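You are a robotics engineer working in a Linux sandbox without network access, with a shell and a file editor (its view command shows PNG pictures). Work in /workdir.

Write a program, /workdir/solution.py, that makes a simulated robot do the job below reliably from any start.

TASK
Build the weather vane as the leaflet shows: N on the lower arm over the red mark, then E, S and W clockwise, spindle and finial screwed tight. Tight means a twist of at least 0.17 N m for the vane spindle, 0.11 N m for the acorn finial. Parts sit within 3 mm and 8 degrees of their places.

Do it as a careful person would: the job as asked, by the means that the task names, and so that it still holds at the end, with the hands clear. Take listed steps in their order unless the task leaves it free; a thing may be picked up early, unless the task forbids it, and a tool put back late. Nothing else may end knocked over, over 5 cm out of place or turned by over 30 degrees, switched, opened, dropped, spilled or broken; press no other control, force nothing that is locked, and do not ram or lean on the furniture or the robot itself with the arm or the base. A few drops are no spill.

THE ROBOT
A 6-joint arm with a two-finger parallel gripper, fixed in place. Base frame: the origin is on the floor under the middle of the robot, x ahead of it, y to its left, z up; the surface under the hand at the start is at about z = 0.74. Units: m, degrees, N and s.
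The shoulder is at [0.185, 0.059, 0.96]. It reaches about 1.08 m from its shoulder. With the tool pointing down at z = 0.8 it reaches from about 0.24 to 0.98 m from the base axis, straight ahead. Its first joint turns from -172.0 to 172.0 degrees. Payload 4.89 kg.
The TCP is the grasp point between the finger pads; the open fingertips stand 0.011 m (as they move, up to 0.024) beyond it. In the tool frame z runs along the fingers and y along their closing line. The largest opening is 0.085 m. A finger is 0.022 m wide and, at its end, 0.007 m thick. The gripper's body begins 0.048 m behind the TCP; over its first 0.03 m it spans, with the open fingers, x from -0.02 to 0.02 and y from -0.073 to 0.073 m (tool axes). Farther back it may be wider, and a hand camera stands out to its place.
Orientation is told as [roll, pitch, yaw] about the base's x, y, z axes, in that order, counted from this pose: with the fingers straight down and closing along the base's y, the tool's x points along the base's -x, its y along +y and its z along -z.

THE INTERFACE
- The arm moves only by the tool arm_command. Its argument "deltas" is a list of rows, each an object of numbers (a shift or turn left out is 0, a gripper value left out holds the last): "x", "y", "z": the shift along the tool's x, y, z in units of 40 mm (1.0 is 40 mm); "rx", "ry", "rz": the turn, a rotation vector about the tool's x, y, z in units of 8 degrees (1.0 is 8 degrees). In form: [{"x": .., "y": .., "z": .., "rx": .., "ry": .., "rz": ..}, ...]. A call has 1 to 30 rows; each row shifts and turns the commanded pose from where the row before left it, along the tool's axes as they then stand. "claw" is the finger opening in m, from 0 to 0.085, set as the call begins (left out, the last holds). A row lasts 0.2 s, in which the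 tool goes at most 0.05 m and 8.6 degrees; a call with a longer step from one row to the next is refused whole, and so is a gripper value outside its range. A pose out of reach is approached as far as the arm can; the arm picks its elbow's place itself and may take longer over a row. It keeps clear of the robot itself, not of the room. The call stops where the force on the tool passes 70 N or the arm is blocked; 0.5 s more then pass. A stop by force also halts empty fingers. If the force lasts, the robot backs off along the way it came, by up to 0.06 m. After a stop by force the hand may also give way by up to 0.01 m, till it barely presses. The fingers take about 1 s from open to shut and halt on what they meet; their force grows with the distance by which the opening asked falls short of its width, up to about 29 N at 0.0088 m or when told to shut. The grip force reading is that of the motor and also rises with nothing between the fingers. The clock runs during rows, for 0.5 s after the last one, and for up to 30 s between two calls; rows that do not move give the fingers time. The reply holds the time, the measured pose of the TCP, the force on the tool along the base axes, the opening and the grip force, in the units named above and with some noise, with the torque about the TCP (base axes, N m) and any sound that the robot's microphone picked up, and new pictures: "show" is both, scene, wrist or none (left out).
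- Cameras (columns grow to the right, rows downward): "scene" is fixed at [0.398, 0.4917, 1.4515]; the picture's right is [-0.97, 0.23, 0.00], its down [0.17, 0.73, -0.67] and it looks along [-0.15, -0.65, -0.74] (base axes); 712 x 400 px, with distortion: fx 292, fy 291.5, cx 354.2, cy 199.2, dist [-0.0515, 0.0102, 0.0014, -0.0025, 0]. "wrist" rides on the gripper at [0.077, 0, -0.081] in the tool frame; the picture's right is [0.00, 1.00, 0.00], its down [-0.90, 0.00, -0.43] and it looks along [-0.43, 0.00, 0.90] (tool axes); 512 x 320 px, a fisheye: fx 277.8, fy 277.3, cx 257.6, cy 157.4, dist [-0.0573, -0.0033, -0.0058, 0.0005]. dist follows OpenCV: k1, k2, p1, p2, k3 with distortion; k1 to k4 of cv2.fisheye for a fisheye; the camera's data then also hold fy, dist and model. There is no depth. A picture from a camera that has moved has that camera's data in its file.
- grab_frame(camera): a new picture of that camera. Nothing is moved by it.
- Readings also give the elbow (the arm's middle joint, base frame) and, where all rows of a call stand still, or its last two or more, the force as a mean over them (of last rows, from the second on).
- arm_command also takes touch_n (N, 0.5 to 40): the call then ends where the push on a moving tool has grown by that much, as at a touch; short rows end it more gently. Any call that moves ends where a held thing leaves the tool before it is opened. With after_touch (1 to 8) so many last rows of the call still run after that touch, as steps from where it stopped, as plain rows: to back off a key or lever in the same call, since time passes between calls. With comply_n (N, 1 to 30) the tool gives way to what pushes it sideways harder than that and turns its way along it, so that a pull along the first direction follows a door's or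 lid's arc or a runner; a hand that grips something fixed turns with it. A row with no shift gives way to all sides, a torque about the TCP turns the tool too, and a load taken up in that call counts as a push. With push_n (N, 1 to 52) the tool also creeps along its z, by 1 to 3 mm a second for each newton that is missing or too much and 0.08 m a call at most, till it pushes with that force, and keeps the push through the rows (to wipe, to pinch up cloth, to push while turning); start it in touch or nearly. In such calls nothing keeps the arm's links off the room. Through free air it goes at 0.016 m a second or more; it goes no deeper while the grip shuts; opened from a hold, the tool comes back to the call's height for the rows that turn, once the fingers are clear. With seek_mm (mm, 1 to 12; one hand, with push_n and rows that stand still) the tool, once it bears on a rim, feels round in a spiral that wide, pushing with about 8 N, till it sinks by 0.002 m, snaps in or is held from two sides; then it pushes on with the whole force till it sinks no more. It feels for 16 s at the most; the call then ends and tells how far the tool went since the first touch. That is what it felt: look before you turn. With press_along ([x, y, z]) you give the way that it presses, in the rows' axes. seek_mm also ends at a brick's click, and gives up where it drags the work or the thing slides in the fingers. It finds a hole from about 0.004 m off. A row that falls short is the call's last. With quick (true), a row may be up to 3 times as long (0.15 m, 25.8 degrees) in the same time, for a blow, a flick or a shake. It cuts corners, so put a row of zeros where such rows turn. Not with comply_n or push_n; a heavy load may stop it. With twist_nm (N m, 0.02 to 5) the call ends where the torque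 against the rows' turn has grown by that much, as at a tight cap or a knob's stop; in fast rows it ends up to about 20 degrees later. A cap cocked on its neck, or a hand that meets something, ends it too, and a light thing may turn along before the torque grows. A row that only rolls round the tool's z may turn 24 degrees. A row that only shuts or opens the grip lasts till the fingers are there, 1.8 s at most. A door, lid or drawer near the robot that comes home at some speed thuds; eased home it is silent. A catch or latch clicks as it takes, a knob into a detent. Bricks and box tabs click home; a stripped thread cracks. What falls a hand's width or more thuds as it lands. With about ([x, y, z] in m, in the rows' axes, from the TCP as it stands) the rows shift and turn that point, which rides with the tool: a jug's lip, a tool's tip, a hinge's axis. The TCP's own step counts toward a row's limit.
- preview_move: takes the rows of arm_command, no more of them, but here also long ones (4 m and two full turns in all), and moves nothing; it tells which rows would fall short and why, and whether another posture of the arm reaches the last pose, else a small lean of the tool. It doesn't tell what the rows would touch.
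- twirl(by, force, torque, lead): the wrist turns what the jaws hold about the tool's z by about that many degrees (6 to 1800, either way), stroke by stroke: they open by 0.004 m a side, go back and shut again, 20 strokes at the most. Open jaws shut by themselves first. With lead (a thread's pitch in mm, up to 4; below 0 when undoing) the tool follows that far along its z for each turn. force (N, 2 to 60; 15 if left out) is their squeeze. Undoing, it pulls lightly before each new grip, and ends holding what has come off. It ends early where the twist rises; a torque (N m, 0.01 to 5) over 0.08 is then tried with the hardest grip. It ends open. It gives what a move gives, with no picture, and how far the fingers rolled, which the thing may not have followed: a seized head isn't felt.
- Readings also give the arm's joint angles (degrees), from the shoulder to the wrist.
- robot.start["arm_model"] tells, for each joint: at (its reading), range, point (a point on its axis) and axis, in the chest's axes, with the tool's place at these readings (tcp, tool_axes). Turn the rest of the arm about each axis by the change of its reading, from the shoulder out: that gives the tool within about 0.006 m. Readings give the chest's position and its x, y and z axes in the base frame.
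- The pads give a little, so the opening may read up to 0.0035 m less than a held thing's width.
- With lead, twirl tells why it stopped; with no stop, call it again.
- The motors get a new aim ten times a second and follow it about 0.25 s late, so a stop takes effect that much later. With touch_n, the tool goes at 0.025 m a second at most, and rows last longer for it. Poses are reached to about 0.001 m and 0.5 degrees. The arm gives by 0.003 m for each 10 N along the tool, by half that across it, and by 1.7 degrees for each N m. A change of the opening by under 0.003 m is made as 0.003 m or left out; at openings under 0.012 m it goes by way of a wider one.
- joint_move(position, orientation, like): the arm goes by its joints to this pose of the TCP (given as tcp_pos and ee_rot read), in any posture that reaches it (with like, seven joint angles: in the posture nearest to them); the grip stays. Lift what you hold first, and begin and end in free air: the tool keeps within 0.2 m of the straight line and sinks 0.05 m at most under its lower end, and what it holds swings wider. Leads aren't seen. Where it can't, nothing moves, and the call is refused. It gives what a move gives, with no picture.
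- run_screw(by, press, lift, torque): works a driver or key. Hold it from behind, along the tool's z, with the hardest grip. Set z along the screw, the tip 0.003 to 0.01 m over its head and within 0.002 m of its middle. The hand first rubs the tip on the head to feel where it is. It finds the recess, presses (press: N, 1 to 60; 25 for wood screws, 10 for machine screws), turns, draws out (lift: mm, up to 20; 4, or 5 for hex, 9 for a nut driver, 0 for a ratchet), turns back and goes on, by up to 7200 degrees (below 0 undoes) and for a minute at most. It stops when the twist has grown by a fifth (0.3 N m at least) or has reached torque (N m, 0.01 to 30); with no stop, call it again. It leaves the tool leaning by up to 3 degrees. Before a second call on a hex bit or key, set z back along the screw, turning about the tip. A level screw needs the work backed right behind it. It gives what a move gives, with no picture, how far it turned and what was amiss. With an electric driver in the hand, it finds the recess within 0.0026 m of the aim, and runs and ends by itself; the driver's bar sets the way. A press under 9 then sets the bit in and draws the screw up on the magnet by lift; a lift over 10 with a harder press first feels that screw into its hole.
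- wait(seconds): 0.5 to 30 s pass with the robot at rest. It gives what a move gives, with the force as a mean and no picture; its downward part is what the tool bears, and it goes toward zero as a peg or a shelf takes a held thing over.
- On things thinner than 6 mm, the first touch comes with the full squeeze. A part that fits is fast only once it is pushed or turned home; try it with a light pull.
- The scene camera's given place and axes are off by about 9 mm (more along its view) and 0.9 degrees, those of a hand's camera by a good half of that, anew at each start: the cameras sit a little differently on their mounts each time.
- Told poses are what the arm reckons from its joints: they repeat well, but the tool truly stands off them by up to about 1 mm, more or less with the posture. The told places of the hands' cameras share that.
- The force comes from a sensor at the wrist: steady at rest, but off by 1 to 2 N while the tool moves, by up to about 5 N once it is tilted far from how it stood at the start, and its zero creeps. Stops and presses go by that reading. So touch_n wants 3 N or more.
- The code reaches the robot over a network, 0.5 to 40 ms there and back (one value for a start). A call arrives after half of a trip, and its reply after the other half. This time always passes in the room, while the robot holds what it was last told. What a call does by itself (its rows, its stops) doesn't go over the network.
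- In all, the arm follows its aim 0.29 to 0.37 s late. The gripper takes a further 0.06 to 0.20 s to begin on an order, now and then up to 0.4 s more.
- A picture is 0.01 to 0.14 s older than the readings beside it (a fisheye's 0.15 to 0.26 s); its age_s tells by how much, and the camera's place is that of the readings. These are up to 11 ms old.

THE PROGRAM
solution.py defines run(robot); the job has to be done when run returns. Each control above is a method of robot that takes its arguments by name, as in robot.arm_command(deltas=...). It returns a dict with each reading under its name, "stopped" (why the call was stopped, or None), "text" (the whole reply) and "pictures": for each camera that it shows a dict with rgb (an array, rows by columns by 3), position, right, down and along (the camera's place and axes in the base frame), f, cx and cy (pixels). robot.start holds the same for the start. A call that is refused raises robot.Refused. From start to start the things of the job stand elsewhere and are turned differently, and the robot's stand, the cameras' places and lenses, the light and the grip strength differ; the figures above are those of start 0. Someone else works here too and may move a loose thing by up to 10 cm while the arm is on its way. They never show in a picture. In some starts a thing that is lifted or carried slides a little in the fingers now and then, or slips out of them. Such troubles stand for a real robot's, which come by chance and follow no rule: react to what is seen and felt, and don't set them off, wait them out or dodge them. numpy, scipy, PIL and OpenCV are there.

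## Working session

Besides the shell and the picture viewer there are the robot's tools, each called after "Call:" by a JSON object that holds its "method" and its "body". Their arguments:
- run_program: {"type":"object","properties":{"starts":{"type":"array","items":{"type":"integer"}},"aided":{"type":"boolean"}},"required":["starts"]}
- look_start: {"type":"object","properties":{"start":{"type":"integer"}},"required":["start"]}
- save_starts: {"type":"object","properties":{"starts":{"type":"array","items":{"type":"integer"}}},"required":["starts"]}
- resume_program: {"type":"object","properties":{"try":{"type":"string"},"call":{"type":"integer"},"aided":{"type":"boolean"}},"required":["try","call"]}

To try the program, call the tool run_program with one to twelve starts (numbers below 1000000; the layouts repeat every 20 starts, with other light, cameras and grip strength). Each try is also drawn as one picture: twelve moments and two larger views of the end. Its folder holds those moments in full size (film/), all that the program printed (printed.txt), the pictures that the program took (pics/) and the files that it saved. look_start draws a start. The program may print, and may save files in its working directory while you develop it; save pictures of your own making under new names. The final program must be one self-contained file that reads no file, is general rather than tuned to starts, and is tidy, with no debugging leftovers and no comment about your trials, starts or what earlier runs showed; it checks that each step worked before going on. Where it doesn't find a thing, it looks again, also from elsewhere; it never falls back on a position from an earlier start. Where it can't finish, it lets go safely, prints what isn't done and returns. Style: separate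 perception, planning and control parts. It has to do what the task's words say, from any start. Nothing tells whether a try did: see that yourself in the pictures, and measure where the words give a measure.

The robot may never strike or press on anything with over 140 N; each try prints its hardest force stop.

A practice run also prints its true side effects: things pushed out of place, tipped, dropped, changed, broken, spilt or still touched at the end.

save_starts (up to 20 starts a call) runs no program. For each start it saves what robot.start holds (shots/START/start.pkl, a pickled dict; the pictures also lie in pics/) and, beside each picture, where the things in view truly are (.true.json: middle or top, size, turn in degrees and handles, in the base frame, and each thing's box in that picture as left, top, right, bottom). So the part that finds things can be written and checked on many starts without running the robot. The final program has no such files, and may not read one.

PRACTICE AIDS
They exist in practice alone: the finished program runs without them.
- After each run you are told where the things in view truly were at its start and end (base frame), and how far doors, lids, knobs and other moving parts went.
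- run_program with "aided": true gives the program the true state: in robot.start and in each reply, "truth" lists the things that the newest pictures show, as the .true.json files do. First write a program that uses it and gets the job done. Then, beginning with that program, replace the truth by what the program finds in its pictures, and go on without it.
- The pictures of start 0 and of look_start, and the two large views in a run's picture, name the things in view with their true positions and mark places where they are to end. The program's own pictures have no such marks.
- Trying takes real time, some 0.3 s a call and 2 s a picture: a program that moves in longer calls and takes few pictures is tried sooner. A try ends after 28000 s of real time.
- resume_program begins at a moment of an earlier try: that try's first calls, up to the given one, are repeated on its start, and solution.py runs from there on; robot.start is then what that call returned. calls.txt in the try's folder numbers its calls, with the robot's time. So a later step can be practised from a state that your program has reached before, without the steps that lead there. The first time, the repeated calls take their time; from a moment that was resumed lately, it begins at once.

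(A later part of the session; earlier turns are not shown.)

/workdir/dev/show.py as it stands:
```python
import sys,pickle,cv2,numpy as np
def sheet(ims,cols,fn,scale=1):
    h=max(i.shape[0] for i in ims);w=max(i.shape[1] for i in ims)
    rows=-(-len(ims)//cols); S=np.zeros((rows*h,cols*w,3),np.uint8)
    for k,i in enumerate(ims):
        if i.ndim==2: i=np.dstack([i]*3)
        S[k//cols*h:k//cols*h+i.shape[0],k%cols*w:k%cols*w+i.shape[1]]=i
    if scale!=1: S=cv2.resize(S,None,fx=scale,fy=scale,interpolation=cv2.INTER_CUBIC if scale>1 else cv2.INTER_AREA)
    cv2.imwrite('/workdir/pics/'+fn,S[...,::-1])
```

```bash
cd /workdir; cat src/g_plan.py src/h_hand.py
```

```text
# ======================================================================================================================
# Planning
# ======================================================================================================================

class Kinematics:
    """The arm's elbow-up posture in closed form, with the link lengths of the robot's own model."""
    BASE_LIMIT, BEND_LIMITS, ROLL_LIMIT, LINK_RADIUS = -104.0, (18.0, 150.0), 168.0, 0.06

    def __init__(self, start):
        model = start["arm_model"]
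        point, axis = np.array(model["point"]), np.array(model["axis"])
        side = axis[1]
        self.shoulder = point[0] + start["chest position"]
        self.upper_arm, self.forearm = (np.linalg.norm(np.cross(point[b] - point[a], side)) for a, b in ((1, 3), (3, 4)))
        self.offset = float((point[5] - point[0]) @ side)
        self.wrist = float((point[5] - point[6]) @ axis[5])
        self.hand = float((model["tcp"] - point[5]) @ axis[6])

    def solve(self, tool):
        """Base angle, elbow bend, wrist roll, and the corners of the links from the elbow to the wrist."""
        along = tool.R[:, 2]
        centre = tool.p - along * self.hand
        reach = centre - self.shoulder
        base = bearing(reach) - np.degrees(np.arcsin(min(self.offset / np.hypot(reach[0], reach[1]), 1.0)))
        side = heading(base + 90.0)
        axis = unit(np.cross(side, along))
        knuckle = centre + axis * self.wrist
        chord = knuckle - side * self.offset - self.shoulder
        span = np.linalg.norm(chord)
        cosine = (span ** 2 - self.upper_arm ** 2 - self.forearm ** 2) / (2 * self.upper_arm * self.forearm)
        bend = np.degrees(np.arccos(np.clip(cosine, -1.0, 1.0)))
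        roll = np.degrees(np.arctan2(np.cross(axis, tool.R[:, 0]) @ along, axis @ tool.R[:, 0]))
        ahead = (self.upper_arm ** 2 - self.forearm ** 2 + span ** 2) / (2 * span)
        rise = np.sqrt(max(self.upper_arm ** 2 - ahead ** 2, 0.0))
        elbow = self.shoulder + unit(chord) * ahead + unit(np.cross(chord, side)) * rise
        return base, bend, roll, np.array([elbow, self.shoulder + chord, knuckle, centre])

    def allows(self, tool):
        base, bend, roll, links = self.solve(tool)
        return (base > self.BASE_LIMIT and self.BEND_LIMITS[0] < bend < self.BEND_LIMITS[1]
                and abs(roll) < self.ROLL_LIMIT and self.radius(links[3]) > 0.27
                and abs(heading(base + 90.0) @ tool.R[:, 2]) < 0.85)

    def radius(self, point):
        return float(np.hypot(*(point - self.shoulder)[:2]))

    def drawn_in(self, tool):
        """The pose, brought nearer to the shoulder as far as it takes to be in reach."""
        inward = -heading(bearing(tool.p - self.shoulder))
        for _ in range(60):
            if self.solve(tool)[1] > self.BEND_LIMITS[0]:
                break
            tool = tool.shifted(inward * 0.005)
        return tool

    def glide(self, a, b):
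        """Poses from a to b along an arc about the shoulder, rolling the way that the wrist has room for."""
        def split(tool):
            lean = swing(-UP, tool.R[:, 2])
            base, _, roll, _ = self.solve(tool)
            yaw = base - roll + wrap(bearing(-(turn(-lean) @ tool.R)[:, 0]) - base + roll)
            return np.array([self.radius(tool.p), bearing(tool.p - self.shoulder), tool.p[2], yaw, *lean])

        first, last = split(a), split(b)
        count = int(max(a.gap(b)[0] / 0.02, abs(first[3] - last[3]) / 8, np.linalg.norm(first[4:] - last[4:]) / 6)) + 1
        return [Pose(self.shoulder * (1, 1, 0) + heading(q[1]) * q[0] + UP * q[2], turn(q[4:]) @ hand_rotation(q[3]))
                for q in np.linspace(first, last, count + 1)]


class Space:
    """The room that things leave to the hand, the arm's links and a carried part."""
    FAR = 0.06

    def __init__(self, arm, things):
        self.arm, self.things = arm, list(things)
        self.points = np.vstack([np.full((1, 3), 9.0)] + [thing.cloud for thing in self.things])
        self.tree = cKDTree(self.points)

    def without(self, *things):
        return Space(self.arm, [thing for thing in self.things if thing not in things])

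    def distance(self, points):
        return float(min(self.tree.query(points, distance_upper_bound=0.2)[0].min(), 0.2))

    def room(self, tool, opening, shut_to=None, load=None):
        """The least distance to anything, with the fingers at an opening or on their way from it to another."""
        boxes = hand_boxes(opening) if shut_to is None else np.vstack([hand_boxes(opening), finger_boxes(shut_to)])
        corners = self.arm.solve(tool)[3]
        links = np.vstack([np.linspace(a, b, n) for a, b, n in zip(corners, corners[1:], (14, 5, 4))])
        least = min(self.FAR, self.distance(links) - self.arm.LINK_RADIUS)
        local = (self.points[self.tree.query_ball_point(tool((0, 0, -0.11)), 0.26)] - tool.p) @ tool.R
        local = local[np.all((local > boxes.min((0, 1)) - self.FAR) & (local < boxes.max((0, 1)) + self.FAR), axis=1)]
        if len(local):
            outside = np.maximum(np.maximum(boxes[:, 0] - local[:, None], local[:, None] - boxes[:, 1]), 0.0)
            least = min(least, float(np.sqrt(np.einsum("ijk,ijk->ij", outside, outside).min())))
        if load:
            least = min(least, self.distance((tool * load.pose)(load.kind.cloud[::3])))
        return least

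    def lying_on(self, thing):
        """The things that a part would meet if it were lifted straight up."""
        found = []
        for other in self.things:
            if other.kind not in FIXTURES and np.linalg.norm(other.middle - thing.middle) < 0.3:
                cloud = other.cloud
                if any(np.any(inside(piece[:, :2], cloud, 2 * MM) & (cloud[:, 2] > piece[:, 2].max() - 2 * MM))
                       for piece in map(thing.pose, thing.kind.pieces)):
                    found.append(other)
        return found


def above_table(tool, opening):
    """How high the lowest corner of the hand stands over the table."""
    boxes = hand_boxes(opening)
    return float(tool.p[2] + np.minimum(boxes[:, 0] * tool.R[2], boxes[:, 1] * tool.R[2]).sum(1).min() - TABLE_Z)


@dataclass
class Grasp:
    """A way to take a part: the hand's pose, the part as it then sits in the hand, and the fingers' openings."""
    tool: Pose
    load: Thing
    width: float
    opening: float
    cost: float

    def tool_for(self, pose):
        """The hand's pose that puts the part at this pose."""
        return pose * self.load.pose.inverse()

    @property
    def hover(self):
        """Where the hand waits, with the fingertips higher than the part."""
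        top = (self.tool * self.load.pose)(self.load.kind.corners)[:, 2].max() - self.tool.p[2]
        return self.tool.shifted(UP * max(0.035, top + 0.01) - self.tool.R[:, 2] * 0.025)


@dataclass
class Move:
    """A grasp and the pose to which it takes the part; the fingers let go this much above it."""
    grasp: Grasp
    goal: Pose
    short: float = 0.0


def grasps(thing, tilts):
    """All ways to put the pads on a part, with their closing line level and their corners off the table."""
    for order, grip in enumerate(thing.kind.grips):
        point, width = thing.pose(np.array(grip.point) * MM), grip.width * MM
        spins = range(0, 180, 15) if thing.kind.round else (0,)
        for spin, sign, tilt in product(spins, (1, -1), tilts):
            axis = sign * thing.pose.R @ turn(UP * spin) @ grip.axis
            if abs(axis[2]) > (0.15 if thing.kind.round else 0.4):
                continue
            R = hand_rotation(bearing(axis) - 90, tilt)
            for shift in (0.0, 3.0, 5.5, 8.0):
                depth = min(grip.depth, ((point[2] - TABLE_Z) / MM - 1.1 - (11 - shift) * abs(R[2, 0])) / -R[2, 2])
                if depth >= 0.65 * min(grip.depth, 8):
                    tool = Pose(point + R @ (shift * MM * np.sign(R[2, 0]), 0, depth * MM - fingertip(width)), R)
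                    held = tool.inverse() * thing.pose.turned(swing(axis, R[:, 1]), point)
                    yield Grasp(tool, Thing(thing.kind, held), width, width, 3 * order + abs(tilt) / 10 + shift / 4)
                    break


class Planner:
    """Chooses grasps, places, views and ways."""
    TILTS = (0, 10, -10, 20, -20, 32, -32, 45, -45)

    def __init__(self, arm):
        self.arm = arm
        self.failed = []

    def doubt(self, tool):
        """A cost for being like a pose that has already gone wrong."""
        return 4.0 * sum(distance < 0.03 and angle < 8 for distance, angle in map(tool.gap, self.failed))

    def strain(self, tool):
        return abs(self.arm.solve(tool)[2]) / 300 + self.doubt(tool)

    def clear_grasps(self, thing, space):
        """The grasps that are in reach and touch nothing else, each with an opening to come in with."""
        own = Space(self.arm, [thing])
        for grasp in grasps(thing, self.TILTS):
            if not (self.arm.allows(grasp.tool) and self.arm.allows(self.arm.drawn_in(grasp.hover))):
                continue
            for gap, penalty in ((0.009, 0.0), (0.004, 1.0)):
                opening = max(grasp.width + 2 * gap, 0.016)
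                room = space.room(grasp.tool, opening, grasp.width)
                if room > 0.8 * MM and own.room(grasp.tool, opening) > 1 * MM \
                        and space.room(self.arm.drawn_in(grasp.hover), opening) > 4 * MM:
                    grasp.opening = opening
                    grasp.cost += penalty + max(0.0, 2.0 - room / 0.005) + self.strain(grasp.tool)
                    yield grasp
                    break

    def easy_to_take(self, thing, space):
        """Whether the hand has ample room for a part: from straight above, and leaning if it has to be stood up."""
        return not space.lying_on(thing) and any(
            min(space.room(grasp.tool.raised(h), grasp.width + 0.02) for h in (0.0, 0.04, 0.08, 0.12)) > 0.008
            for grasp in grasps(thing, (0,)) if grasp.cost < 3 and self.arm.allows(grasp.tool))

    def wrench(self, thing, space):
        """A leaning grasp on a screw part's thickest girth, with room to turn it clockwise."""
        own, options = Space(self.arm, [thing]), []
        for grasp in grasps(thing, (35,)):
            grasp.opening = grasp.width + 0.02
            turned = [grasp.tool.turned(UP * angle, thing.pose.p) for angle in (0, -20, -40, -60)]
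            poses = turned + [tool.shifted(-0.07 * tool.R[:, 2]) for tool in turned]
            if grasp.width > 0.02 and all(map(self.arm.allows, poses)) and own.room(grasp.tool, grasp.opening) > 2 * MM:
                room = min(space.room(tool, grasp.opening) for tool in poses)
                if room > 2 * MM:
                    lean = abs(wrap(bearing(turned[1].R[:, 2]) - bearing(thing.pose.p - self.arm.shoulder)))
                    options.append((lean / 90 + self.strain(grasp.tool) - room / 0.01, grasp))
        return min(options, key=lambda option: option[0], default=(0, None))[1]

    def move(self, thing, goals, space, slide=0.0, most_tilt=50.0):
        """The best move of a part to one of these poses, or None. It may be left to slide that far down its post."""
        space = space.without(thing)
        if space.lying_on(thing):
            return None
        for grasp in sorted(self.clear_grasps(thing, space), key=lambda g: g.cost):
            options = [(cost, goal, short) for goal in goals
                       for cost, short in self.release(grasp, goal, space, slide, most_tilt)]
            if options:
                return Move(grasp, *min(options, key=lambda option: option[0])[1:])
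        return None

    def rework(self, thing, seat, space, most_tilt):
        """The best move of a part that is already on its post or in its socket down to its seat, or None."""
        for grasp in sorted(self.clear_grasps(thing, space), key=lambda g: g.cost):
            for _, short in self.release(grasp, Pose(seat.p, thing.pose.R), space, 0.0, most_tilt):
                return Move(grasp, seat, short)
        return None

    def release(self, grasp, goal, space, slide, most_tilt):
        """If a grasp can bring its part to a goal: the cost, and how far above it the hand has to stop."""
        tool = grasp.tool_for(goal)
        if angle_between(tool.R[:, 2], -UP) > most_tilt or not all(map(self.arm.allows, (tool, tool.raised(0.1)))):
            return
        lowest = min(above_table(tool, grasp.width), above_table(tool, grasp.opening))
        for short in np.arange(0.0, slide + MM, 3 * MM):
            if lowest + short < 0.5 * MM:
                continue
            room = space.room(tool.raised(short), grasp.opening, grasp.width)
            if room > (2.5 * MM if short else 0.8 * MM):
                over = min(space.room(tool.raised(short + h), grasp.opening) for h in (0.02, 0.05))
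                if over > 2 * MM:
                    yield short / 0.01 + max(0.0, 1.0 - over / 0.02) + self.strain(tool), short
                return

    def blockers(self, thing, space, movable):
        """The loose things that keep the hand from a part."""
        others = [other for other in movable if other is not thing]
        on_top = [other for other in space.without(thing).lying_on(thing) if other in others]
        if on_top:
            return on_top
        near = [Space(self.arm, [o]) for o in others if np.linalg.norm(o.middle - thing.middle) < o.kind.radius + 0.15]
        choices = [(grasp.cost, [s.things[0] for s in near if s.room(grasp.tool, grasp.opening, grasp.width) < 3 * MM])
                   for grasp in self.clear_grasps(thing, space.without(*movable))]
        return min((c for c in choices if c[1]), key=lambda c: c[0] + 3 * len(c[1]), default=(0, []))[1]

    def free_spots(self, thing, rest, bench):
        """Resting poses for a part on open table, well away from the vane; a letter stands in the rack."""
        table, foot, space = bench.table, bench.foot, Space(self.arm, bench.things())
        if thing.kind in LETTERS and rest == 0:
            slots = [rack.pose * slot for rack in bench.fixed if rack.kind is RACK for slot in RACK_SLOTS]
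            return [slot.turned(UP * spin) for slot in slots for spin in (0, 180)
                    if space.distance(slot.raised(0.04).p[None]) > 0.02]
        places = np.array(list(product(*map(np.arange, table.min(0), table.max(0), (0.03, 0.03)))))
        places = places[inside(table, places, 0.08) & (np.linalg.norm(places - foot.p[:2], axis=1) > 0.23)]
        radii = np.linalg.norm(places - self.arm.shoulder[:2], axis=1)
        flat = cKDTree(space.without(thing).points[:, :2])
        spots = []
        for place, yaw in product(places[(radii > 0.42) & (radii < 0.8)], range(0, 360, 45)):
            pose = thing.kind.resting(rest, place, thing.pose.yaw + yaw)
            outline = pose(thing.kind.cloud[::len(thing.kind.cloud) // 40 + 1])[:, :2]
            room = flat.query(outline, distance_upper_bound=0.1)[0].min()
            if room > 0.02 and inside(table, outline, 0.04).all() \
                    and np.linalg.norm(outline - foot.p[:2], axis=1).min() > 0.17:
                way = np.linalg.norm(place - thing.middle[:2])
                spots.append((max(way, 0.2 - way) - 6 * min(room, 0.08), pose))
        return [pose for _, pose in sorted(spots, key=lambda spot: spot[0])[:32]]

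    def view(self, target, distance, yaw, tilt, space, opening, aim=(0.0, 10.0)):
        """A clear pose, as like the one asked for as can be, from which the camera sees the target."""
        ray = EYE.R @ turn((aim[1], aim[0], 0)) @ UP
        changes = product((0, 20, -20, 45, -45, 75, -75, 120, -120, 180), (0, -15, 15, -30, 30), (0, 0.04, 0.09, 0.16))
        for swivel, nod, farther in sorted(changes, key=lambda c: abs(c[0]) / 30 + abs(c[1]) / 12 + c[2] / 0.04):
            R = hand_rotation(yaw + swivel, tilt + nod)
            tool = Pose(target - R @ (EYE.p + ray * (distance + farther)), R)
            if self.arm.allows(tool) and not self.doubt(tool) and above_table(tool, opening) > 0.07 \
                    and space.room(tool, opening) > 0.03:
                return tool
        return None

    def way(self, a, b, space, opening, load=None):
        """Poses from a to b: up, across as low as is clear, and down."""
        def room(tool):
            return space.room(tool, opening, load=load)

        least, best = 0.7 * min(room(a), room(b), 0.02), None
        for height in np.arange(min(a.p[2], b.p[2]), 1.3, 0.025):
            ends = [end.raised(max(0.0, height - end.p[2])) for end in (a, b)]
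            rise, fall = ([self.arm.drawn_in(end.raised(h)) for h in np.arange(0.01, top.p[2] - end.p[2], 0.02)]
                          for end, top in zip((a, b), ends))
            across = [self.arm.drawn_in(tool) for tool in self.arm.glide(*ends)]
            spare = np.inf
            for tool in across + rise + fall:
                from_ends = min(np.linalg.norm((tool.p - end.p)[:2]) for end in (a, b))
                hang = (tool * load.pose)(load.kind.corners)[:, 2].min() - TABLE_Z if load else np.inf
                spare = min(spare, min(room(tool), hang, above_table(tool, opening) - 0.01)
                            - min(least + 0.3 * from_ends, 0.03))
                if best and spare < best[0]:
                    break
            if best is None or spare > best[0]:
                best = spare, rise + across + fall[::-1] + [b]
            if spare >= 0:
                break
        self.spare = best[0]
        return best[1]


# ======================================================================================================================
# Control
# ======================================================================================================================

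class Trouble(Exception):
    """A step did not go as planned; the job recovers and tries again."""


class OutOfReach(Trouble):
    """The arm could not get to a pose."""


class Lost(Trouble):
    """A part is nowhere to be seen, so that trying again is of no use."""


class Hand:
    """The arm and its gripper: moves, grips, feels and takes pictures."""

    def __init__(self, robot):
        self.robot, self.load, self.held_width = robot, None, 0.0
        self.take(robot.start)

    def take(self, reply):
        self.reply, self.opening = reply, reply["width"]
        turned = Rotation.from_euler("xyz", reply["ee_rot"], degrees=True).as_matrix()
        self.pose = Pose(reply["tcp_pos"], turned @ FINGERS_DOWN)

    @property
    def carried(self):
        """The held part where it is reckoned to be."""
        return Thing(self.load.kind, self.pose * self.load.pose) if self.load else None

    def command(self, rows, **options):
        """Sends rows; tells whether they ran to their end. Any stop that was not asked for is trouble."""
        try:
            self.take(self.robot.arm_command(deltas=rows, **options))
        except self.robot.Refused as refusal:
            raise Trouble(f"a move was refused: {refusal}")
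        if self.load and self.opening < max(0.6 * self.held_width, 1.5 * MM):
            name, self.load = self.load.kind.name, None
            raise Trouble(f"the {name} left the fingers")
        if "out of reach" in self.reply["text"]:
            raise OutOfReach("a pose was out of reach")
        if self.reply["stopped"] and not {"touch_n", "push_n", "twist_nm"} & set(options):
            raise Trouble(f"a move stopped: {self.reply['stopped']}")
        return not self.reply["stopped"]

    def follow(self, way, step=None, **options):
        """Goes through poses in rows of at most step, easing in and out; tells whether it got to the end."""
        step, spin = step or (0.024 if self.load else 0.04), 5.5 if self.load else 7.5
        way = [self.pose] + list(way)
        cost = np.cumsum([0] + [max(d / step, angle / spin, 1e-6) for d, angle in map(Pose.gap, way, way[1:])])

        def pose_at(c):
            i = min(np.searchsorted(cost, c, "right"), len(way) - 1)
            a, b, share = way[i - 1], way[i], (c - cost[i - 1]) / (cost[i] - cost[i - 1])
            return Pose(a.p + (b.p - a.p) * share, a.R @ turn(rotvec_of(a.R.T @ b.R) * share))

        legs = np.linspace(0, cost[-1], int(cost[-1] // 26) + 2)
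        for begin, end in zip(legs, legs[1:]):
            count = int(np.ceil(end - begin)) + (2 if end - begin > 1 else 0)
            pace = np.minimum(np.minimum(np.arange(1, count + 1), np.arange(count, 0, -1)), 3.0)
            poses = [self.pose] + [pose_at(c) for c in begin + (end - begin) * np.cumsum(pace) / pace.sum()]
            steps = [a.inverse() * b for a, b in zip(poses, poses[1:])]
            rows = [dict(zip(("x", "y", "z", "rx", "ry", "rz"), map(float, (*s.p / 0.04, *rotvec_of(s.R) / 8))))
                    for s in steps]
            if not self.command(rows, **options):
                return False
        return True

    def settle(self, pose):
        """Takes out what the last move left of the way to a pose."""
        for _ in range(4):
            distance, angle = self.pose.gap(pose)
            if distance < 0.6 * MM and angle < 0.5:
                break
            self.follow([pose])

    def feel(self, pose, force):
        """Goes slowly toward a pose; tells whether it got there without a touch."""
        return self.follow([pose], step=4 * MM, touch_n=force)

    def arrive(self, pose):
        """Goes to a pose exactly, unless something is touched on the way."""
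        if self.follow([pose], 0.01, touch_n=4):
            self.settle(pose)

    def descend(self, z):
        """Goes straight down to a height; tells whether it got there without a touch."""
        return self.feel(self.pose.raised(z - self.pose.p[2]), 4)

    def seek(self):
        """Pushes the held part straight down and feels round; tells whether it found its hole."""
        self.command([{}] * 3, push_n=6, seek_mm=4, press_along=[float(v) for v in -self.pose.R[2]])
        return "held from two sides" in self.reply["text"]

    def pivot(self, angle, axis):
        """Turns a little about the upright line through a point."""
        about = self.pose.inverse()(np.append(axis[:2], self.pose.p[2]))
        self.command([dict(zip(("rx", "ry", "rz"), map(float, self.pose.R[2] * angle / 8)))], about=about.tolist())

    def open(self, opening):
        self.load = None
        self.command([{}], claw=float(min(opening, MAX_OPENING)))

    def shut(self, width, load=None):
        """Shuts the fingers on something that should be this wide."""
        self.command([{}], claw=0.0)
        if not max(width - 5 * MM, 1.5 * MM) < self.opening < width + 3 * MM:
            raise Trouble(f"the fingers shut to {self.opening / MM:.0f} mm, not to {width / MM:.0f} mm")
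        self.load, self.held_width = load, self.opening

    def twirl(self, angle, torque, pitch):
        """Screws what stands between the fingers clockwise; gives why it stopped early, or None."""
        self.load = None
        try:
            self.take(self.robot.twirl(by=angle, force=30, torque=torque, lead=pitch))
        except self.robot.Refused as refusal:
            raise Trouble(f"a turn was refused: {refusal}")
        return self.reply["stopped"]

    def twist(self, axis):
        """The torque on the hand about the upright line through a point."""
        return self.reply["ft_torque"][2] + np.cross(self.pose.p - axis, self.reply["contact_force"])[2]

    def resting_twist(self, axis):
        values = []
        for _ in range(4):
            self.take(self.robot.wait(seconds=0.5))
            values.append(self.twist(axis))
        return float(np.mean(values))

    def picture(self):
        self.command([{}], show="wrist")
        return Picture(self.reply["pictures"]["wrist"], self.pose, self.opening, self.carried)
```

```bash
cd /workdir; cat src/i_scout.py; cat dev/hooks.py dev/dv.py dev/lg.sh dev/ed.py
```

```text
class Scout:
    """Takes the hand about the table and keeps the knowledge of the bench up to date."""
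    SWEEP_Z = 1.11
    FOOT_VIEWS = ((0.33, 0, -25, (0, 8)), (0.3, 80, -10, (15, 10)), (0.3, 140, -25, (-25, 8)), (0.3, -70, -15, (-20, 10)),
                  (0.3, -150, -25, (25, 8)), (0.29, -100, 10, (0, 12)), (0.3, 0, 10, (10, 10)))

    def __init__(self, hand, planner, bench):
        self.hand, self.planner, self.bench, self.arm = hand, planner, bench, planner.arm
        self.mount_error, self.wood = np.zeros(6), None

    def space(self):
        return Space(self.arm, self.bench.things())

    def azimuth(self, point):
        return bearing(point - self.arm.shoulder)

    def go(self, tool, opening=None):
        """Travels to a pose, clear of all that is known; empty fingers go to the opening on the way."""
        hand, options = self.hand, {} if opening is None else {"claw": float(opening)}
        way = self.planner.way(hand.pose, tool, self.space(), max(hand.opening, opening or 0.0), hand.load)
        try:
            hand.follow(way, **options)
        except OutOfReach:
            self.planner.failed.append(tool)
            raise

    def snap(self):
        picture = self.hand.picture()
        picture.mount(self.mount_error, 10)
        picture.develop(self.wood)
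        return picture

    def look(self, target, views):
        """Pictures of a point, from views given as distance, yaw against the way out from the robot, and tilt."""
        pictures = []
        for distance, yaw, tilt, *aim in views:
            opening = self.hand.opening if self.hand.load else MAX_OPENING
            tool = self.planner.view(target, distance, self.azimuth(target) + yaw, tilt, self.space(), opening, *aim)
            if tool:
                with suppress(OutOfReach):
                    self.go(tool, None if self.hand.load else opening)
                    pictures.append(self.snap())
        return pictures

    def rise(self):
        hand = self.hand
        hand.follow([self.arm.drawn_in(hand.pose.raised(max(0.0, self.SWEEP_Z - hand.pose.p[2])))])

    def sweep(self, radius):
        """Pictures from high up, all round the arm's reach."""
        hand, pictures = self.hand, []
        self.rise()
        for azimuth in sorted((-85, -62, -39, -16, 7), reverse=self.azimuth(hand.pose.p) > -39):
            place = self.arm.shoulder * (1, 1, 0) + heading(azimuth) * radius + UP * self.SWEEP_Z
            hand.follow(self.arm.glide(hand.pose, Pose(place, hand_rotation(azimuth, -12))))
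            pictures.append(hand.picture())
            pictures[-1].mount(self.mount_error, 18)
        return pictures

    def get_bearings(self):
        """Finds the table, the leaflet and the foot, and calibrates the camera on the foot."""
        bench, start, pictures = self.bench, self.hand.pose.p, []
        for radius in (0.68, 0.5, 0.78):
            pictures += self.sweep(radius)
            self.wood = wood_colour(pictures)
            if self.read_table(pictures, start) and bench.find_foot(pictures):
                break
        else:
            raise Trouble("the foot was not found")
        close = []
        for _ in range(3):
            close += self.look(bench.foot.p + UP * 0.012, self.FOOT_VIEWS)
            self.mount_error, foot, misfit = calibrate(bench.foot, close)
            if misfit < 0.5:
                bench.foot = foot
                break
            close, self.mount_error = [], np.zeros(6)
            self.relocate_foot()
        else:
            raise Trouble("the camera could not be calibrated")
        for picture in pictures:
            picture.mount(self.mount_error, 10)
        self.read_table(pictures + close, start)
        self.survey(pictures + close)

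    def read_table(self, pictures, start):
        for picture in pictures:
            picture.develop(self.wood)
        self.bench.table = find_table(pictures, start)
        if self.bench.table is not None:
            self.bench.fixed = Sighting(pictures, self.bench.table, []).search([LEAFLET], self.bench.table)
        return self.bench.table is not None

    def relocate_foot(self):
        """Looks for the foot after it has gone from its place."""
        pictures = self.look(self.bench.foot.p, ((0.42, 0, -15), (0.42, 70, -5), (0.42, -70, -5)))
        if not (self.bench.find_foot(pictures) and self.bench.track_foot(pictures)):
            raise Trouble("the foot was lost from sight")

    def survey(self, pictures=(), distance=0.35, yaw=0.0):
        """Looks over all of the table that is in reach, and finds every loose thing anew."""
        bench, pictures = self.bench, list(pictures)
        boards = [thing.cloud[:, :2] for thing in bench.fixed if thing.kind is LEAFLET]
        for row, radius in enumerate(np.arange(0.4, 1.0, distance / 2)):
            for azimuth in np.arange(-105, 40, np.degrees(0.62 * distance / radius))[::1 if row % 2 else -1]:
                target = np.append((self.arm.shoulder + heading(azimuth) * radius)[:2], TABLE_Z)
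                if inside(bench.table, target, -0.01) and not any(inside(board, target, 0.0) for board in boards):
                    pictures += self.look(target, [(distance, yaw, -15, (0, 5))])
        if not bench.track_foot(pictures[-16:]):
            self.relocate_foot()
        bench.update(pictures, bench.table, bench.loose + [t for t in bench.fixed if t.kind in FIXTURES])
        self.read_letters()

    def read_letters(self):
        """Tells the letters apart by looking along the rack at their faces."""
        bench = self.bench
        racks = [thing for thing in bench.fixed if thing.kind is RACK]
        if racks and any(step.kind in LETTERS and step not in bench.built for step in STEPS):
            rack = racks[0]
            pictures = [picture for x in (-0.09, 0.0, 0.09)
                        for picture in self.look(rack.pose((x, 0, 0.045)), [self.face_on(rack)])]
            near = [t for t in bench.loose if t.kind in LETTERS and np.linalg.norm(t.middle - rack.middle) < 0.15]
            bench.update(pictures, patch(rack.middle, 0.15), near)

    def face_on(self, thing):
        across = wrap(2 * (thing.pose.yaw + 90 - self.azimuth(thing.middle))) / 2
        return 0.23, across, 25

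    def examine(self, thing):
        """Looks closely at a loose part; gives it as it is found there, or None."""
        distance = max(0.22, 1.9 * thing.kind.radius)
        views = [(distance, -50, 5), (distance, 50, 5)]
        if thing.kind in LETTERS and thing.pose.lean < 20:
            views = [(0.22, self.face_on(thing)[1] + side, 22) for side in (-25, 25)]
        self.bench.update(self.look(thing.middle, views), patch(thing.middle, 0.12 + thing.kind.radius), [thing])
        return min((t for t in self.bench.loose if t.kind is thing.kind and np.linalg.norm(t.middle - thing.middle) < 0.03),
                   key=lambda t: np.linalg.norm(t.middle - thing.middle), default=None)

    def look_around(self, point):
        """Searches the neighbourhood of a point for whatever is missing."""
        target = np.append(point[:2], TABLE_Z)
        self.bench.update(self.look(target, ((0.36, -60, -5), (0.36, 0, -15), (0.36, 60, -5))), patch(target, 0.3))

    def inspect(self, step, swivel=0):
        """Looks at a part on the vane from two sides; gives it as it is seen there, or None."""
        target = step.thing(self.bench.foot).middle
        distance = max(0.24, 2.2 * step.kind.radius)
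        side = wrap(2 * (self.bench.foot.yaw + step.yaw + 90 - self.azimuth(target))) / 2
        yaws = (-75, 75) if step.kind.round else (side - 25, side + 25)
        pictures = self.look(target, [(distance, yaw + swivel, 20) for yaw in yaws])
        if not self.bench.track_foot(pictures):
            self.relocate_foot()
        return self.bench.seen_on_vane(step, pictures)


def patch(point, half):
    return [point[:2] - half, point[:2] + half]


# ---- development only ----
import pickle, time, sys, traceback, builtins
NAMES={'vane foot':FOOT,'iron skirt':SKIRT,'large copper ball':LARGE_BALL,'wide brass collar':COLLAR,'compass arm':ARM,'iron washer':WASHER,'small copper ball':SMALL_BALL,'small brass ring':RING,'vane arrow':ARROW,'east letter':EAST,'north letter':NORTH,'west letter':WEST,'south letter':SOUTH,'vane spindle':SPINDLE,'acorn finial':FINIAL}
DEV=dict(calls=[],events=[],n=0,truth=[],depth=0,t0=time.time())
LOGF=open('log.txt','w')
def L(*a):
    c=DEV['calls'][-1]['r']['clock'] if DEV['calls'] else 0
    LOGF.write(f"{DEV['n']:4d} {c:6.0f} "+'  '*DEV['depth']+' '.join(map(str,a))+'\n'); LOGF.flush()
SAID=[]
def print(*a):
    L('PRINT',*a); SAID.append(f"[{DEV['n']}] "+' '.join(map(str,a)))
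class Rec:
    def __init__(s,r): s.r=r; s.start=r.start; s.Refused=r.Refused
    def __getattr__(s,name):
        def f(**k):
            if time.time()-DEV['t0']>DEV.get('cap',2500) or len(SAID)>DEV.get('most',5): raise RuntimeError('cap')
            o=getattr(s.r,name)(**k); DEV['n']+=1
            r={a:b for a,b in o.items() if a not in('pictures','text','chest axes','chest position')}
            r['pictures']={c:{a:b for a,b in p.items() if a!='rgb'} for c,p in o.get('pictures',{}).items()}
            DEV['calls'].append(dict(name=name,k={a:(b if a!='deltas' else len(b)) for a,b in k.items()},r=r))
            if o.get('truth'): DEV['truth']=o['truth']
            if o.get('sound'): L('SOUND',o['sound'])
            ex=[l for l in o['text'].split('\n') if not l.startswith(('clock','tcp_pos','ee_rot','contact_force','mean force','ft_torque','width','grasp_force','joint','elbow','chest'))and l.strip()]
            if (ex and 'show' not in k) or 'push_n' in k or k.get('claw')==0: L('.',name,{a:b for a,b in k.items() if a not in('deltas','press_along')},o['tcp_pos'],'w',o['width'],'F',o['contact_force'],' | '.join(ex)[:200])
            return o
        return f
def short(x):
    if isinstance(x,Thing):
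        s=f"{x.kind.name}@{np.round((x.middle-(0,0,TABLE_Z))*1000).astype(int).tolist()}y{x.pose.yaw:.0f}l{x.pose.lean:.0f}"
        c=[u for u in DEV['truth'] if NAMES.get(u['name']) is x.kind]
        if c:
            u=min(c,key=lambda u:np.linalg.norm(u['centre']-x.middle)); s+=f"<err{np.round((x.middle-u['centre'])*1000,1).tolist()} y{u['yaw']:.0f} l{u['tilt']}>"
        return s
    if isinstance(x,Pose): return f"P{np.round(x.p*1000,1).tolist()}y{x.yaw:.1f}l{x.lean:.0f}"
    if isinstance(x,Step): return x.kind.name
    if isinstance(x,Kind): return x.name
    if isinstance(x,Grasp): return f"G({short(x.tool)} w{x.width*1000:.0f}/{x.opening*1000:.0f} c{x.cost:.1f})"
    if isinstance(x,Move): return f"M({short(x.grasp)} -> {short(x.goal)} s{x.short*1000:.0f})"
    if isinstance(x,Picture): return f"pic{x.n}"
    if isinstance(x,Verdict): return f"V(v{x.in_view:.2f} c{x.contrast:.2f} s{x.support:.2f})"
    if isinstance(x,(list,tuple)): return '['+' '.join(map(short,x))+']'
    if isinstance(x,np.ndarray): return str(np.round(x,3).tolist()) if x.size<8 else '..'
    if isinstance(x,float): return f'{x:.4g}'
    if isinstance(x,(Space,Bench)): return ''
    return str(x)
def plain(t): return None if t is None else (t.kind.name,t.pose.p,t.pose.R)
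def state(b): return dict(table=b.table,foot=None if b.foot is None else (b.foot.p,b.foot.R),fixed=[plain(t) for t in b.fixed],loose=[plain(t) for t in b.loose],built=[STEPS.index(s) for s in b.built],facing=b.facing)
def trace(cls,name,enter=False,keep=False,after=None):
    f=getattr(cls,name)
    def g(self,*a,**k):
        t=time.time()
        if keep:
            DEV['events'].append(dict(name=name,n=DEV['n'],state=state(DEV['b'].bench),args=[[p.n for p in x] if isinstance(x,list) and x and isinstance(x[0],Picture) else x.n if isinstance(x,Picture) else plain(x) if isinstance(x,Thing) else STEPS.index(x) if isinstance(x,Step) else [plain(y) if isinstance(y,Thing) else y for y in x] if isinstance(x,list) else None if isinstance(x,(Space,Grasp,Move,Kind,Pose)) else x for x in a]))
        if enter: L(name,*map(short,a)); DEV['depth']+=1
        try: r=f(self,*a,**k)
        finally:
            if enter: DEV['depth']-=1
        if not enter: L(name,*[short(x)[:150] for x in a],'=>',short(r),after(self) if after else '',f'({time.time()-t:.1f}s)')
        return r
    setattr(cls,name,g)
_pic=Hand.picture
PICS={}
def _picture(self):
    p=_pic(self); p.n=DEV['n']; PICS[p.n]=dict(tool=(p.tool.p,p.tool.R),opening=p.opening,load=plain(p.load)); return p
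Hand.picture=_picture
for n in ('complete','set_aside','pick','insert','put_down','screw','tighten','recover','clear_the_way','reseat','put_back','point_north'): trace(Builder,n,True,n in('complete','set_aside'))
for n in ('survey','look_around','relocate_foot','read_letters'): trace(Scout,n,True)
for n in ('examine',): trace(Scout,n)
for n in ('move_to_vane',): trace(Builder,n)
for n in ('feel','twist'): trace(Hand,n,after=lambda h:short(h.pose)+str(h.reply['contact_force']))
for n in ('track_foot','find_foot'): trace(Bench,n,keep=True,after=lambda b:short(b.vane()[:1]))
trace(Bench,'last_look',keep=True); trace(Bench,'seen_on_vane',keep=True,after=lambda b:short(b.verdict))
trace(Bench,'update',keep=True,after=lambda b:'missing '+short(b.missing()))
_search=Sighting.search
def _s(self,kinds,*a):
    r=_search(self,kinds,*a)
    for t in r: L('  found',short(t))
    return r
Sighting.search=_s
_way=Planner.way
def _w(self,*a):
    r=_way(self,*a)
    if self.spare<-0.002: L('TIGHT WAY',round(self.spare*1000),short(a[0]),short(a[1]))
    return r
Planner.way=_w
_cal=calibrate
def calibrate(*a):
    r=_cal(*a); L('calibrate',short(r)); return r
_init=Builder.__init__
def _i(self,r): _init(self,r); DEV['b']=self
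Builder.__init__=_i
_run=run
def run(robot):
    try: _run(Rec(robot))
    except Exception: L(traceback.format_exc()); builtins.print(traceback.format_exc()[-300:] if 'RuntimeError' not in traceback.format_exc() else 'cap')
    b=DEV['b']
    pickle.dump(dict(calls=DEV['calls'],events=DEV['events'],pics=PICS,mount=b.scout.mount_error,wood=b.scout.wood,end=state(b.bench),start={k:v for k,v in robot.start.items() if k!='pictures'}),open('log.pkl','wb'))
    builtins.print(f"built {len(b.bench.built)} calls {DEV['n']} pics {len(PICS)} {time.time()-DEV['t0']:.0f}s; "+' / '.join(SAID)[:400])
import sys,pickle,glob,time,os
sys.path.insert(0,'/workdir/dev')
from show import sheet
for f in sorted(glob.glob('/workdir/src/[a-z]_*.py')): exec(compile(open(f).read(),f,'exec'))
np.set_printoptions(precision=2,suppress=True,linewidth=170)
def pose_of(o): return Pose(o['tcp_pos'],Rotation.from_euler('xyz',o['ee_rot'],degrees=True).as_matrix()@FINGERS_DOWN)
def pics_of(L,err=np.zeros(6),margin=18,wood=None):
    P=[Picture(l['pic'],pose_of(l['o']),l['o']['width']) for l in L]
    for p in P: p.mount(err,margin)
    if wood is None: wood=wood_colour(P[5:10] if len(P)>10 else P)
    for p in P: p.develop(wood)
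    return P
def overlay(p,things,k=2,gam=0.7,mask=True):
    im=cv2.resize(np.uint8(255*(p.rgb/255)**gam),None,fx=k,fy=k,interpolation=cv2.INTER_CUBIC)
    if mask:
        c,_=cv2.findContours(cv2.resize(np.uint8(p.free),None,fx=k,fy=k,interpolation=cv2.INTER_NEAREST),cv2.RETR_LIST,cv2.CHAIN_APPROX_NONE); cv2.drawContours(im,c,-1,(255,0,255),1)
    for t in things:
        if not p.faces(t): continue
        for _,uv in contours(p.camera,t.kind.pieces,t.pose):
            cv2.polylines(im,[np.int32(((uv+0.5)*k-0.5)*16)],False,(0,255,255),1,cv2.LINE_AA,4)
    return im

def grid(im,m,step=0.01):
    im=np.ascontiguousarray(np.uint8(np.clip(im,0,255)))
    k=int(round(step/m.cell))
    im[::k,::k]=(0,255,255); im[1::k*5,::k*5]=(255,0,0);im[::k*5,1::k*5]=(255,0,0)
    return im
NAMES={'vane foot':FOOT,'iron skirt':SKIRT,'large copper ball':LARGE_BALL,'wide brass collar':COLLAR,'compass arm':ARM,'iron washer':WASHER,'small copper ball':SMALL_BALL,'small brass ring':RING,'vane arrow':ARROW,'east letter':EAST,'north letter':NORTH,'west letter':WEST,'south letter':SOUTH,'vane spindle':SPINDLE,'acorn finial':FINIAL}
PARTS=[SKIRT,LARGE_BALL,COLLAR,ARM,ARM,WASHER,SPINDLE,*LETTERS,SMALL_BALL,RING,ARROW,RING,FINIAL]
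def compare(found,truth):
    out=[]
    for t in found:
        c=[u for u in truth if NAMES.get(u['name']) is t.kind]
        if not c: out.append(f"{t.kind.name[-6:]}:?f{getattr(t,'fill',0):.2f}"); continue
        u=min(c,key=lambda u:np.linalg.norm(u['centre']-t.middle)); e=(t.middle-u['centre'])*1000
        y=wrap(t.pose.yaw-u['yaw']); y=0 if t.kind.round and t.pose.lean<20 else (wrap(2*y)/2 if t.kind in(ARM,WEST) else y)
        bad=np.abs(e).max()>3 or abs(y)>4 or abs(t.pose.lean-u['tilt'])>4
        out.append((f"**{t.kind.name}:{e.round(0)} y{y:.0f} l{t.pose.lean:.0f}/{u['tilt']}" if bad else f"{t.kind.name[-6:]}:{np.abs(e).max():.1f}")+f" f{getattr(t,'fill',0):.2f}")
    return ' | '.join(out)
KINDS={k.name:k for k in PARTS+[FOOT,LEAFLET,*FIXTURES]}
def unplain(t): return None if t is None else Thing(KINDS[t[0]],Pose(t[1],t[2]))
class Run:
    def __init__(s,name):
        s.dir=glob.glob(f'/workdir/runs/{name}*')[0] if not os.path.isdir(f'/workdir/runs/{name}') else f'/workdir/runs/{name}'
        s.d=pickle.load(open(s.dir+'/log.pkl','rb')); s.cache={}
        s.files=dict(zip(sorted(s.d['pics']),sorted(glob.glob(s.dir+'/pics/*_wrist.png'),key=lambda f:int(os.path.basename(f).split('_')[0]))[-len(s.d['pics']):]))
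    def pic(s,n):
        if n not in s.cache:
            m=s.d['pics'][n]; data=dict(s.d['calls'][n-1]['r']['pictures']['wrist']); data['rgb']=cv2.imread(s.files[n])[...,::-1]
            p=Picture(data,Pose(*m['tool']),m['opening'],unplain(m['load'])); p.mount(s.d['mount'],10); p.develop(s.d['wood']); p.n=n; s.cache[n]=p
        return s.cache[n]
    def bench(s,st):
        b=Bench(); b.table=st['table']; b.foot=None if st['foot'] is None else Pose(*st['foot']); b.fixed=[unplain(t) for t in st['fixed']]; b.loose=[unplain(t) for t in st['loose']]; b.built=[STEPS[i] for i in st['built']]; b.facing=st['facing']; return b
    def events(s,name): return [e for e in s.d['events'] if e['name']==name]
    def truth(s,n=None):
        T={}
        for c in s.d['calls'][:n]:
            for t in c['r'].get('truth') or []: T[(t['name'],tuple(np.round(t['centre'],2)))]=t
        return list(T.values())
    def update(s,e):
        b=s.bench(e['state']); P=[s.pic(n) for n in e['args'][0]]
        D=[t for t in b.loose+b.fixed if len(e['args'])>2 and any(t.kind.name==u[0] and np.allclose(t.pose.p,u[1]) for u in e['args'][2])]
        b.update(P,e['args'][1],D); return b,P
def crop(a,uv,r=40,k=3):
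    a=np.pad(a,((r,r),(r,r))+((0,0),)*(a.ndim-2)); u,v=np.int32(np.clip(uv,0,(511,319))); return np.uint8(np.clip(cv2.resize(a[v:v+2*r,u:u+2*r],None,fx=k,fy=k,interpolation=cv2.INTER_CUBIC),0,255))
def zoom(p,c,things=(),r=40,k=4,tones=True):
    uv=p.camera.project(np.array(c)); im=overlay(p,things,k=k); u,v=np.int32(np.clip(uv,0,(511,319)))
    im=np.pad(im,((r*k,r*k),(r*k,r*k),(0,0)))[v*k:(v+2*r)*k,u*k:(u+2*r)*k]
    return [im]+[crop(np.dstack([p.tone('brass')+p.tone('copper')*.5,p.tone('pale'),p.tone('iron')])*255,uv,r,k)]*tones

def truths(r,n):
    T=[]
    for c in r.d['calls'][max(0,n-70):n][::-1]:
        for t in c['r'].get('truth') or []:
            if not any(u['name']==t['name'] and (np.linalg.norm(np.subtract(u['centre'],t['centre']))<.02 or t['name'] not in('compass arm','small brass ring')) for u in T): T.append(t)
    return T
#!/bin/bash
# lg.sh run from to : compact log
awk -v a=${2:-0} -v b=${3:-99999} '$1>=a && $1<=b' /workdir/runs/$1/log.txt | grep -v -E "^ *[0-9]+ +[0-9]+ +(update|examine|move_to_vane .*=> M|\. arm_command \{'touch_n)" | sed -E 's/ +/ /g; s/\([0-9.]+s\)//; s/; the commanded pose.*//; s/arm_command //; s/stopped in row [0-9]+: //' | cut -c1-${4:-190}
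def sub(f,a,b,n=1):
    p='/workdir/src/'+f; s=open(p).read(); assert s.count(a)>=1,(f,a); assert n==0 or s.count(a)==n,(f,a,s.count(a)); open(p,'w').write(s.replace(a,b))
def between(f,a,b,new):
    p='/workdir/src/'+f; s=open(p).read(); i=s.index(a); j=s.index(b,i+1) if b else len(s); open(p,'w').write(s[:i]+new+s[j:])
```

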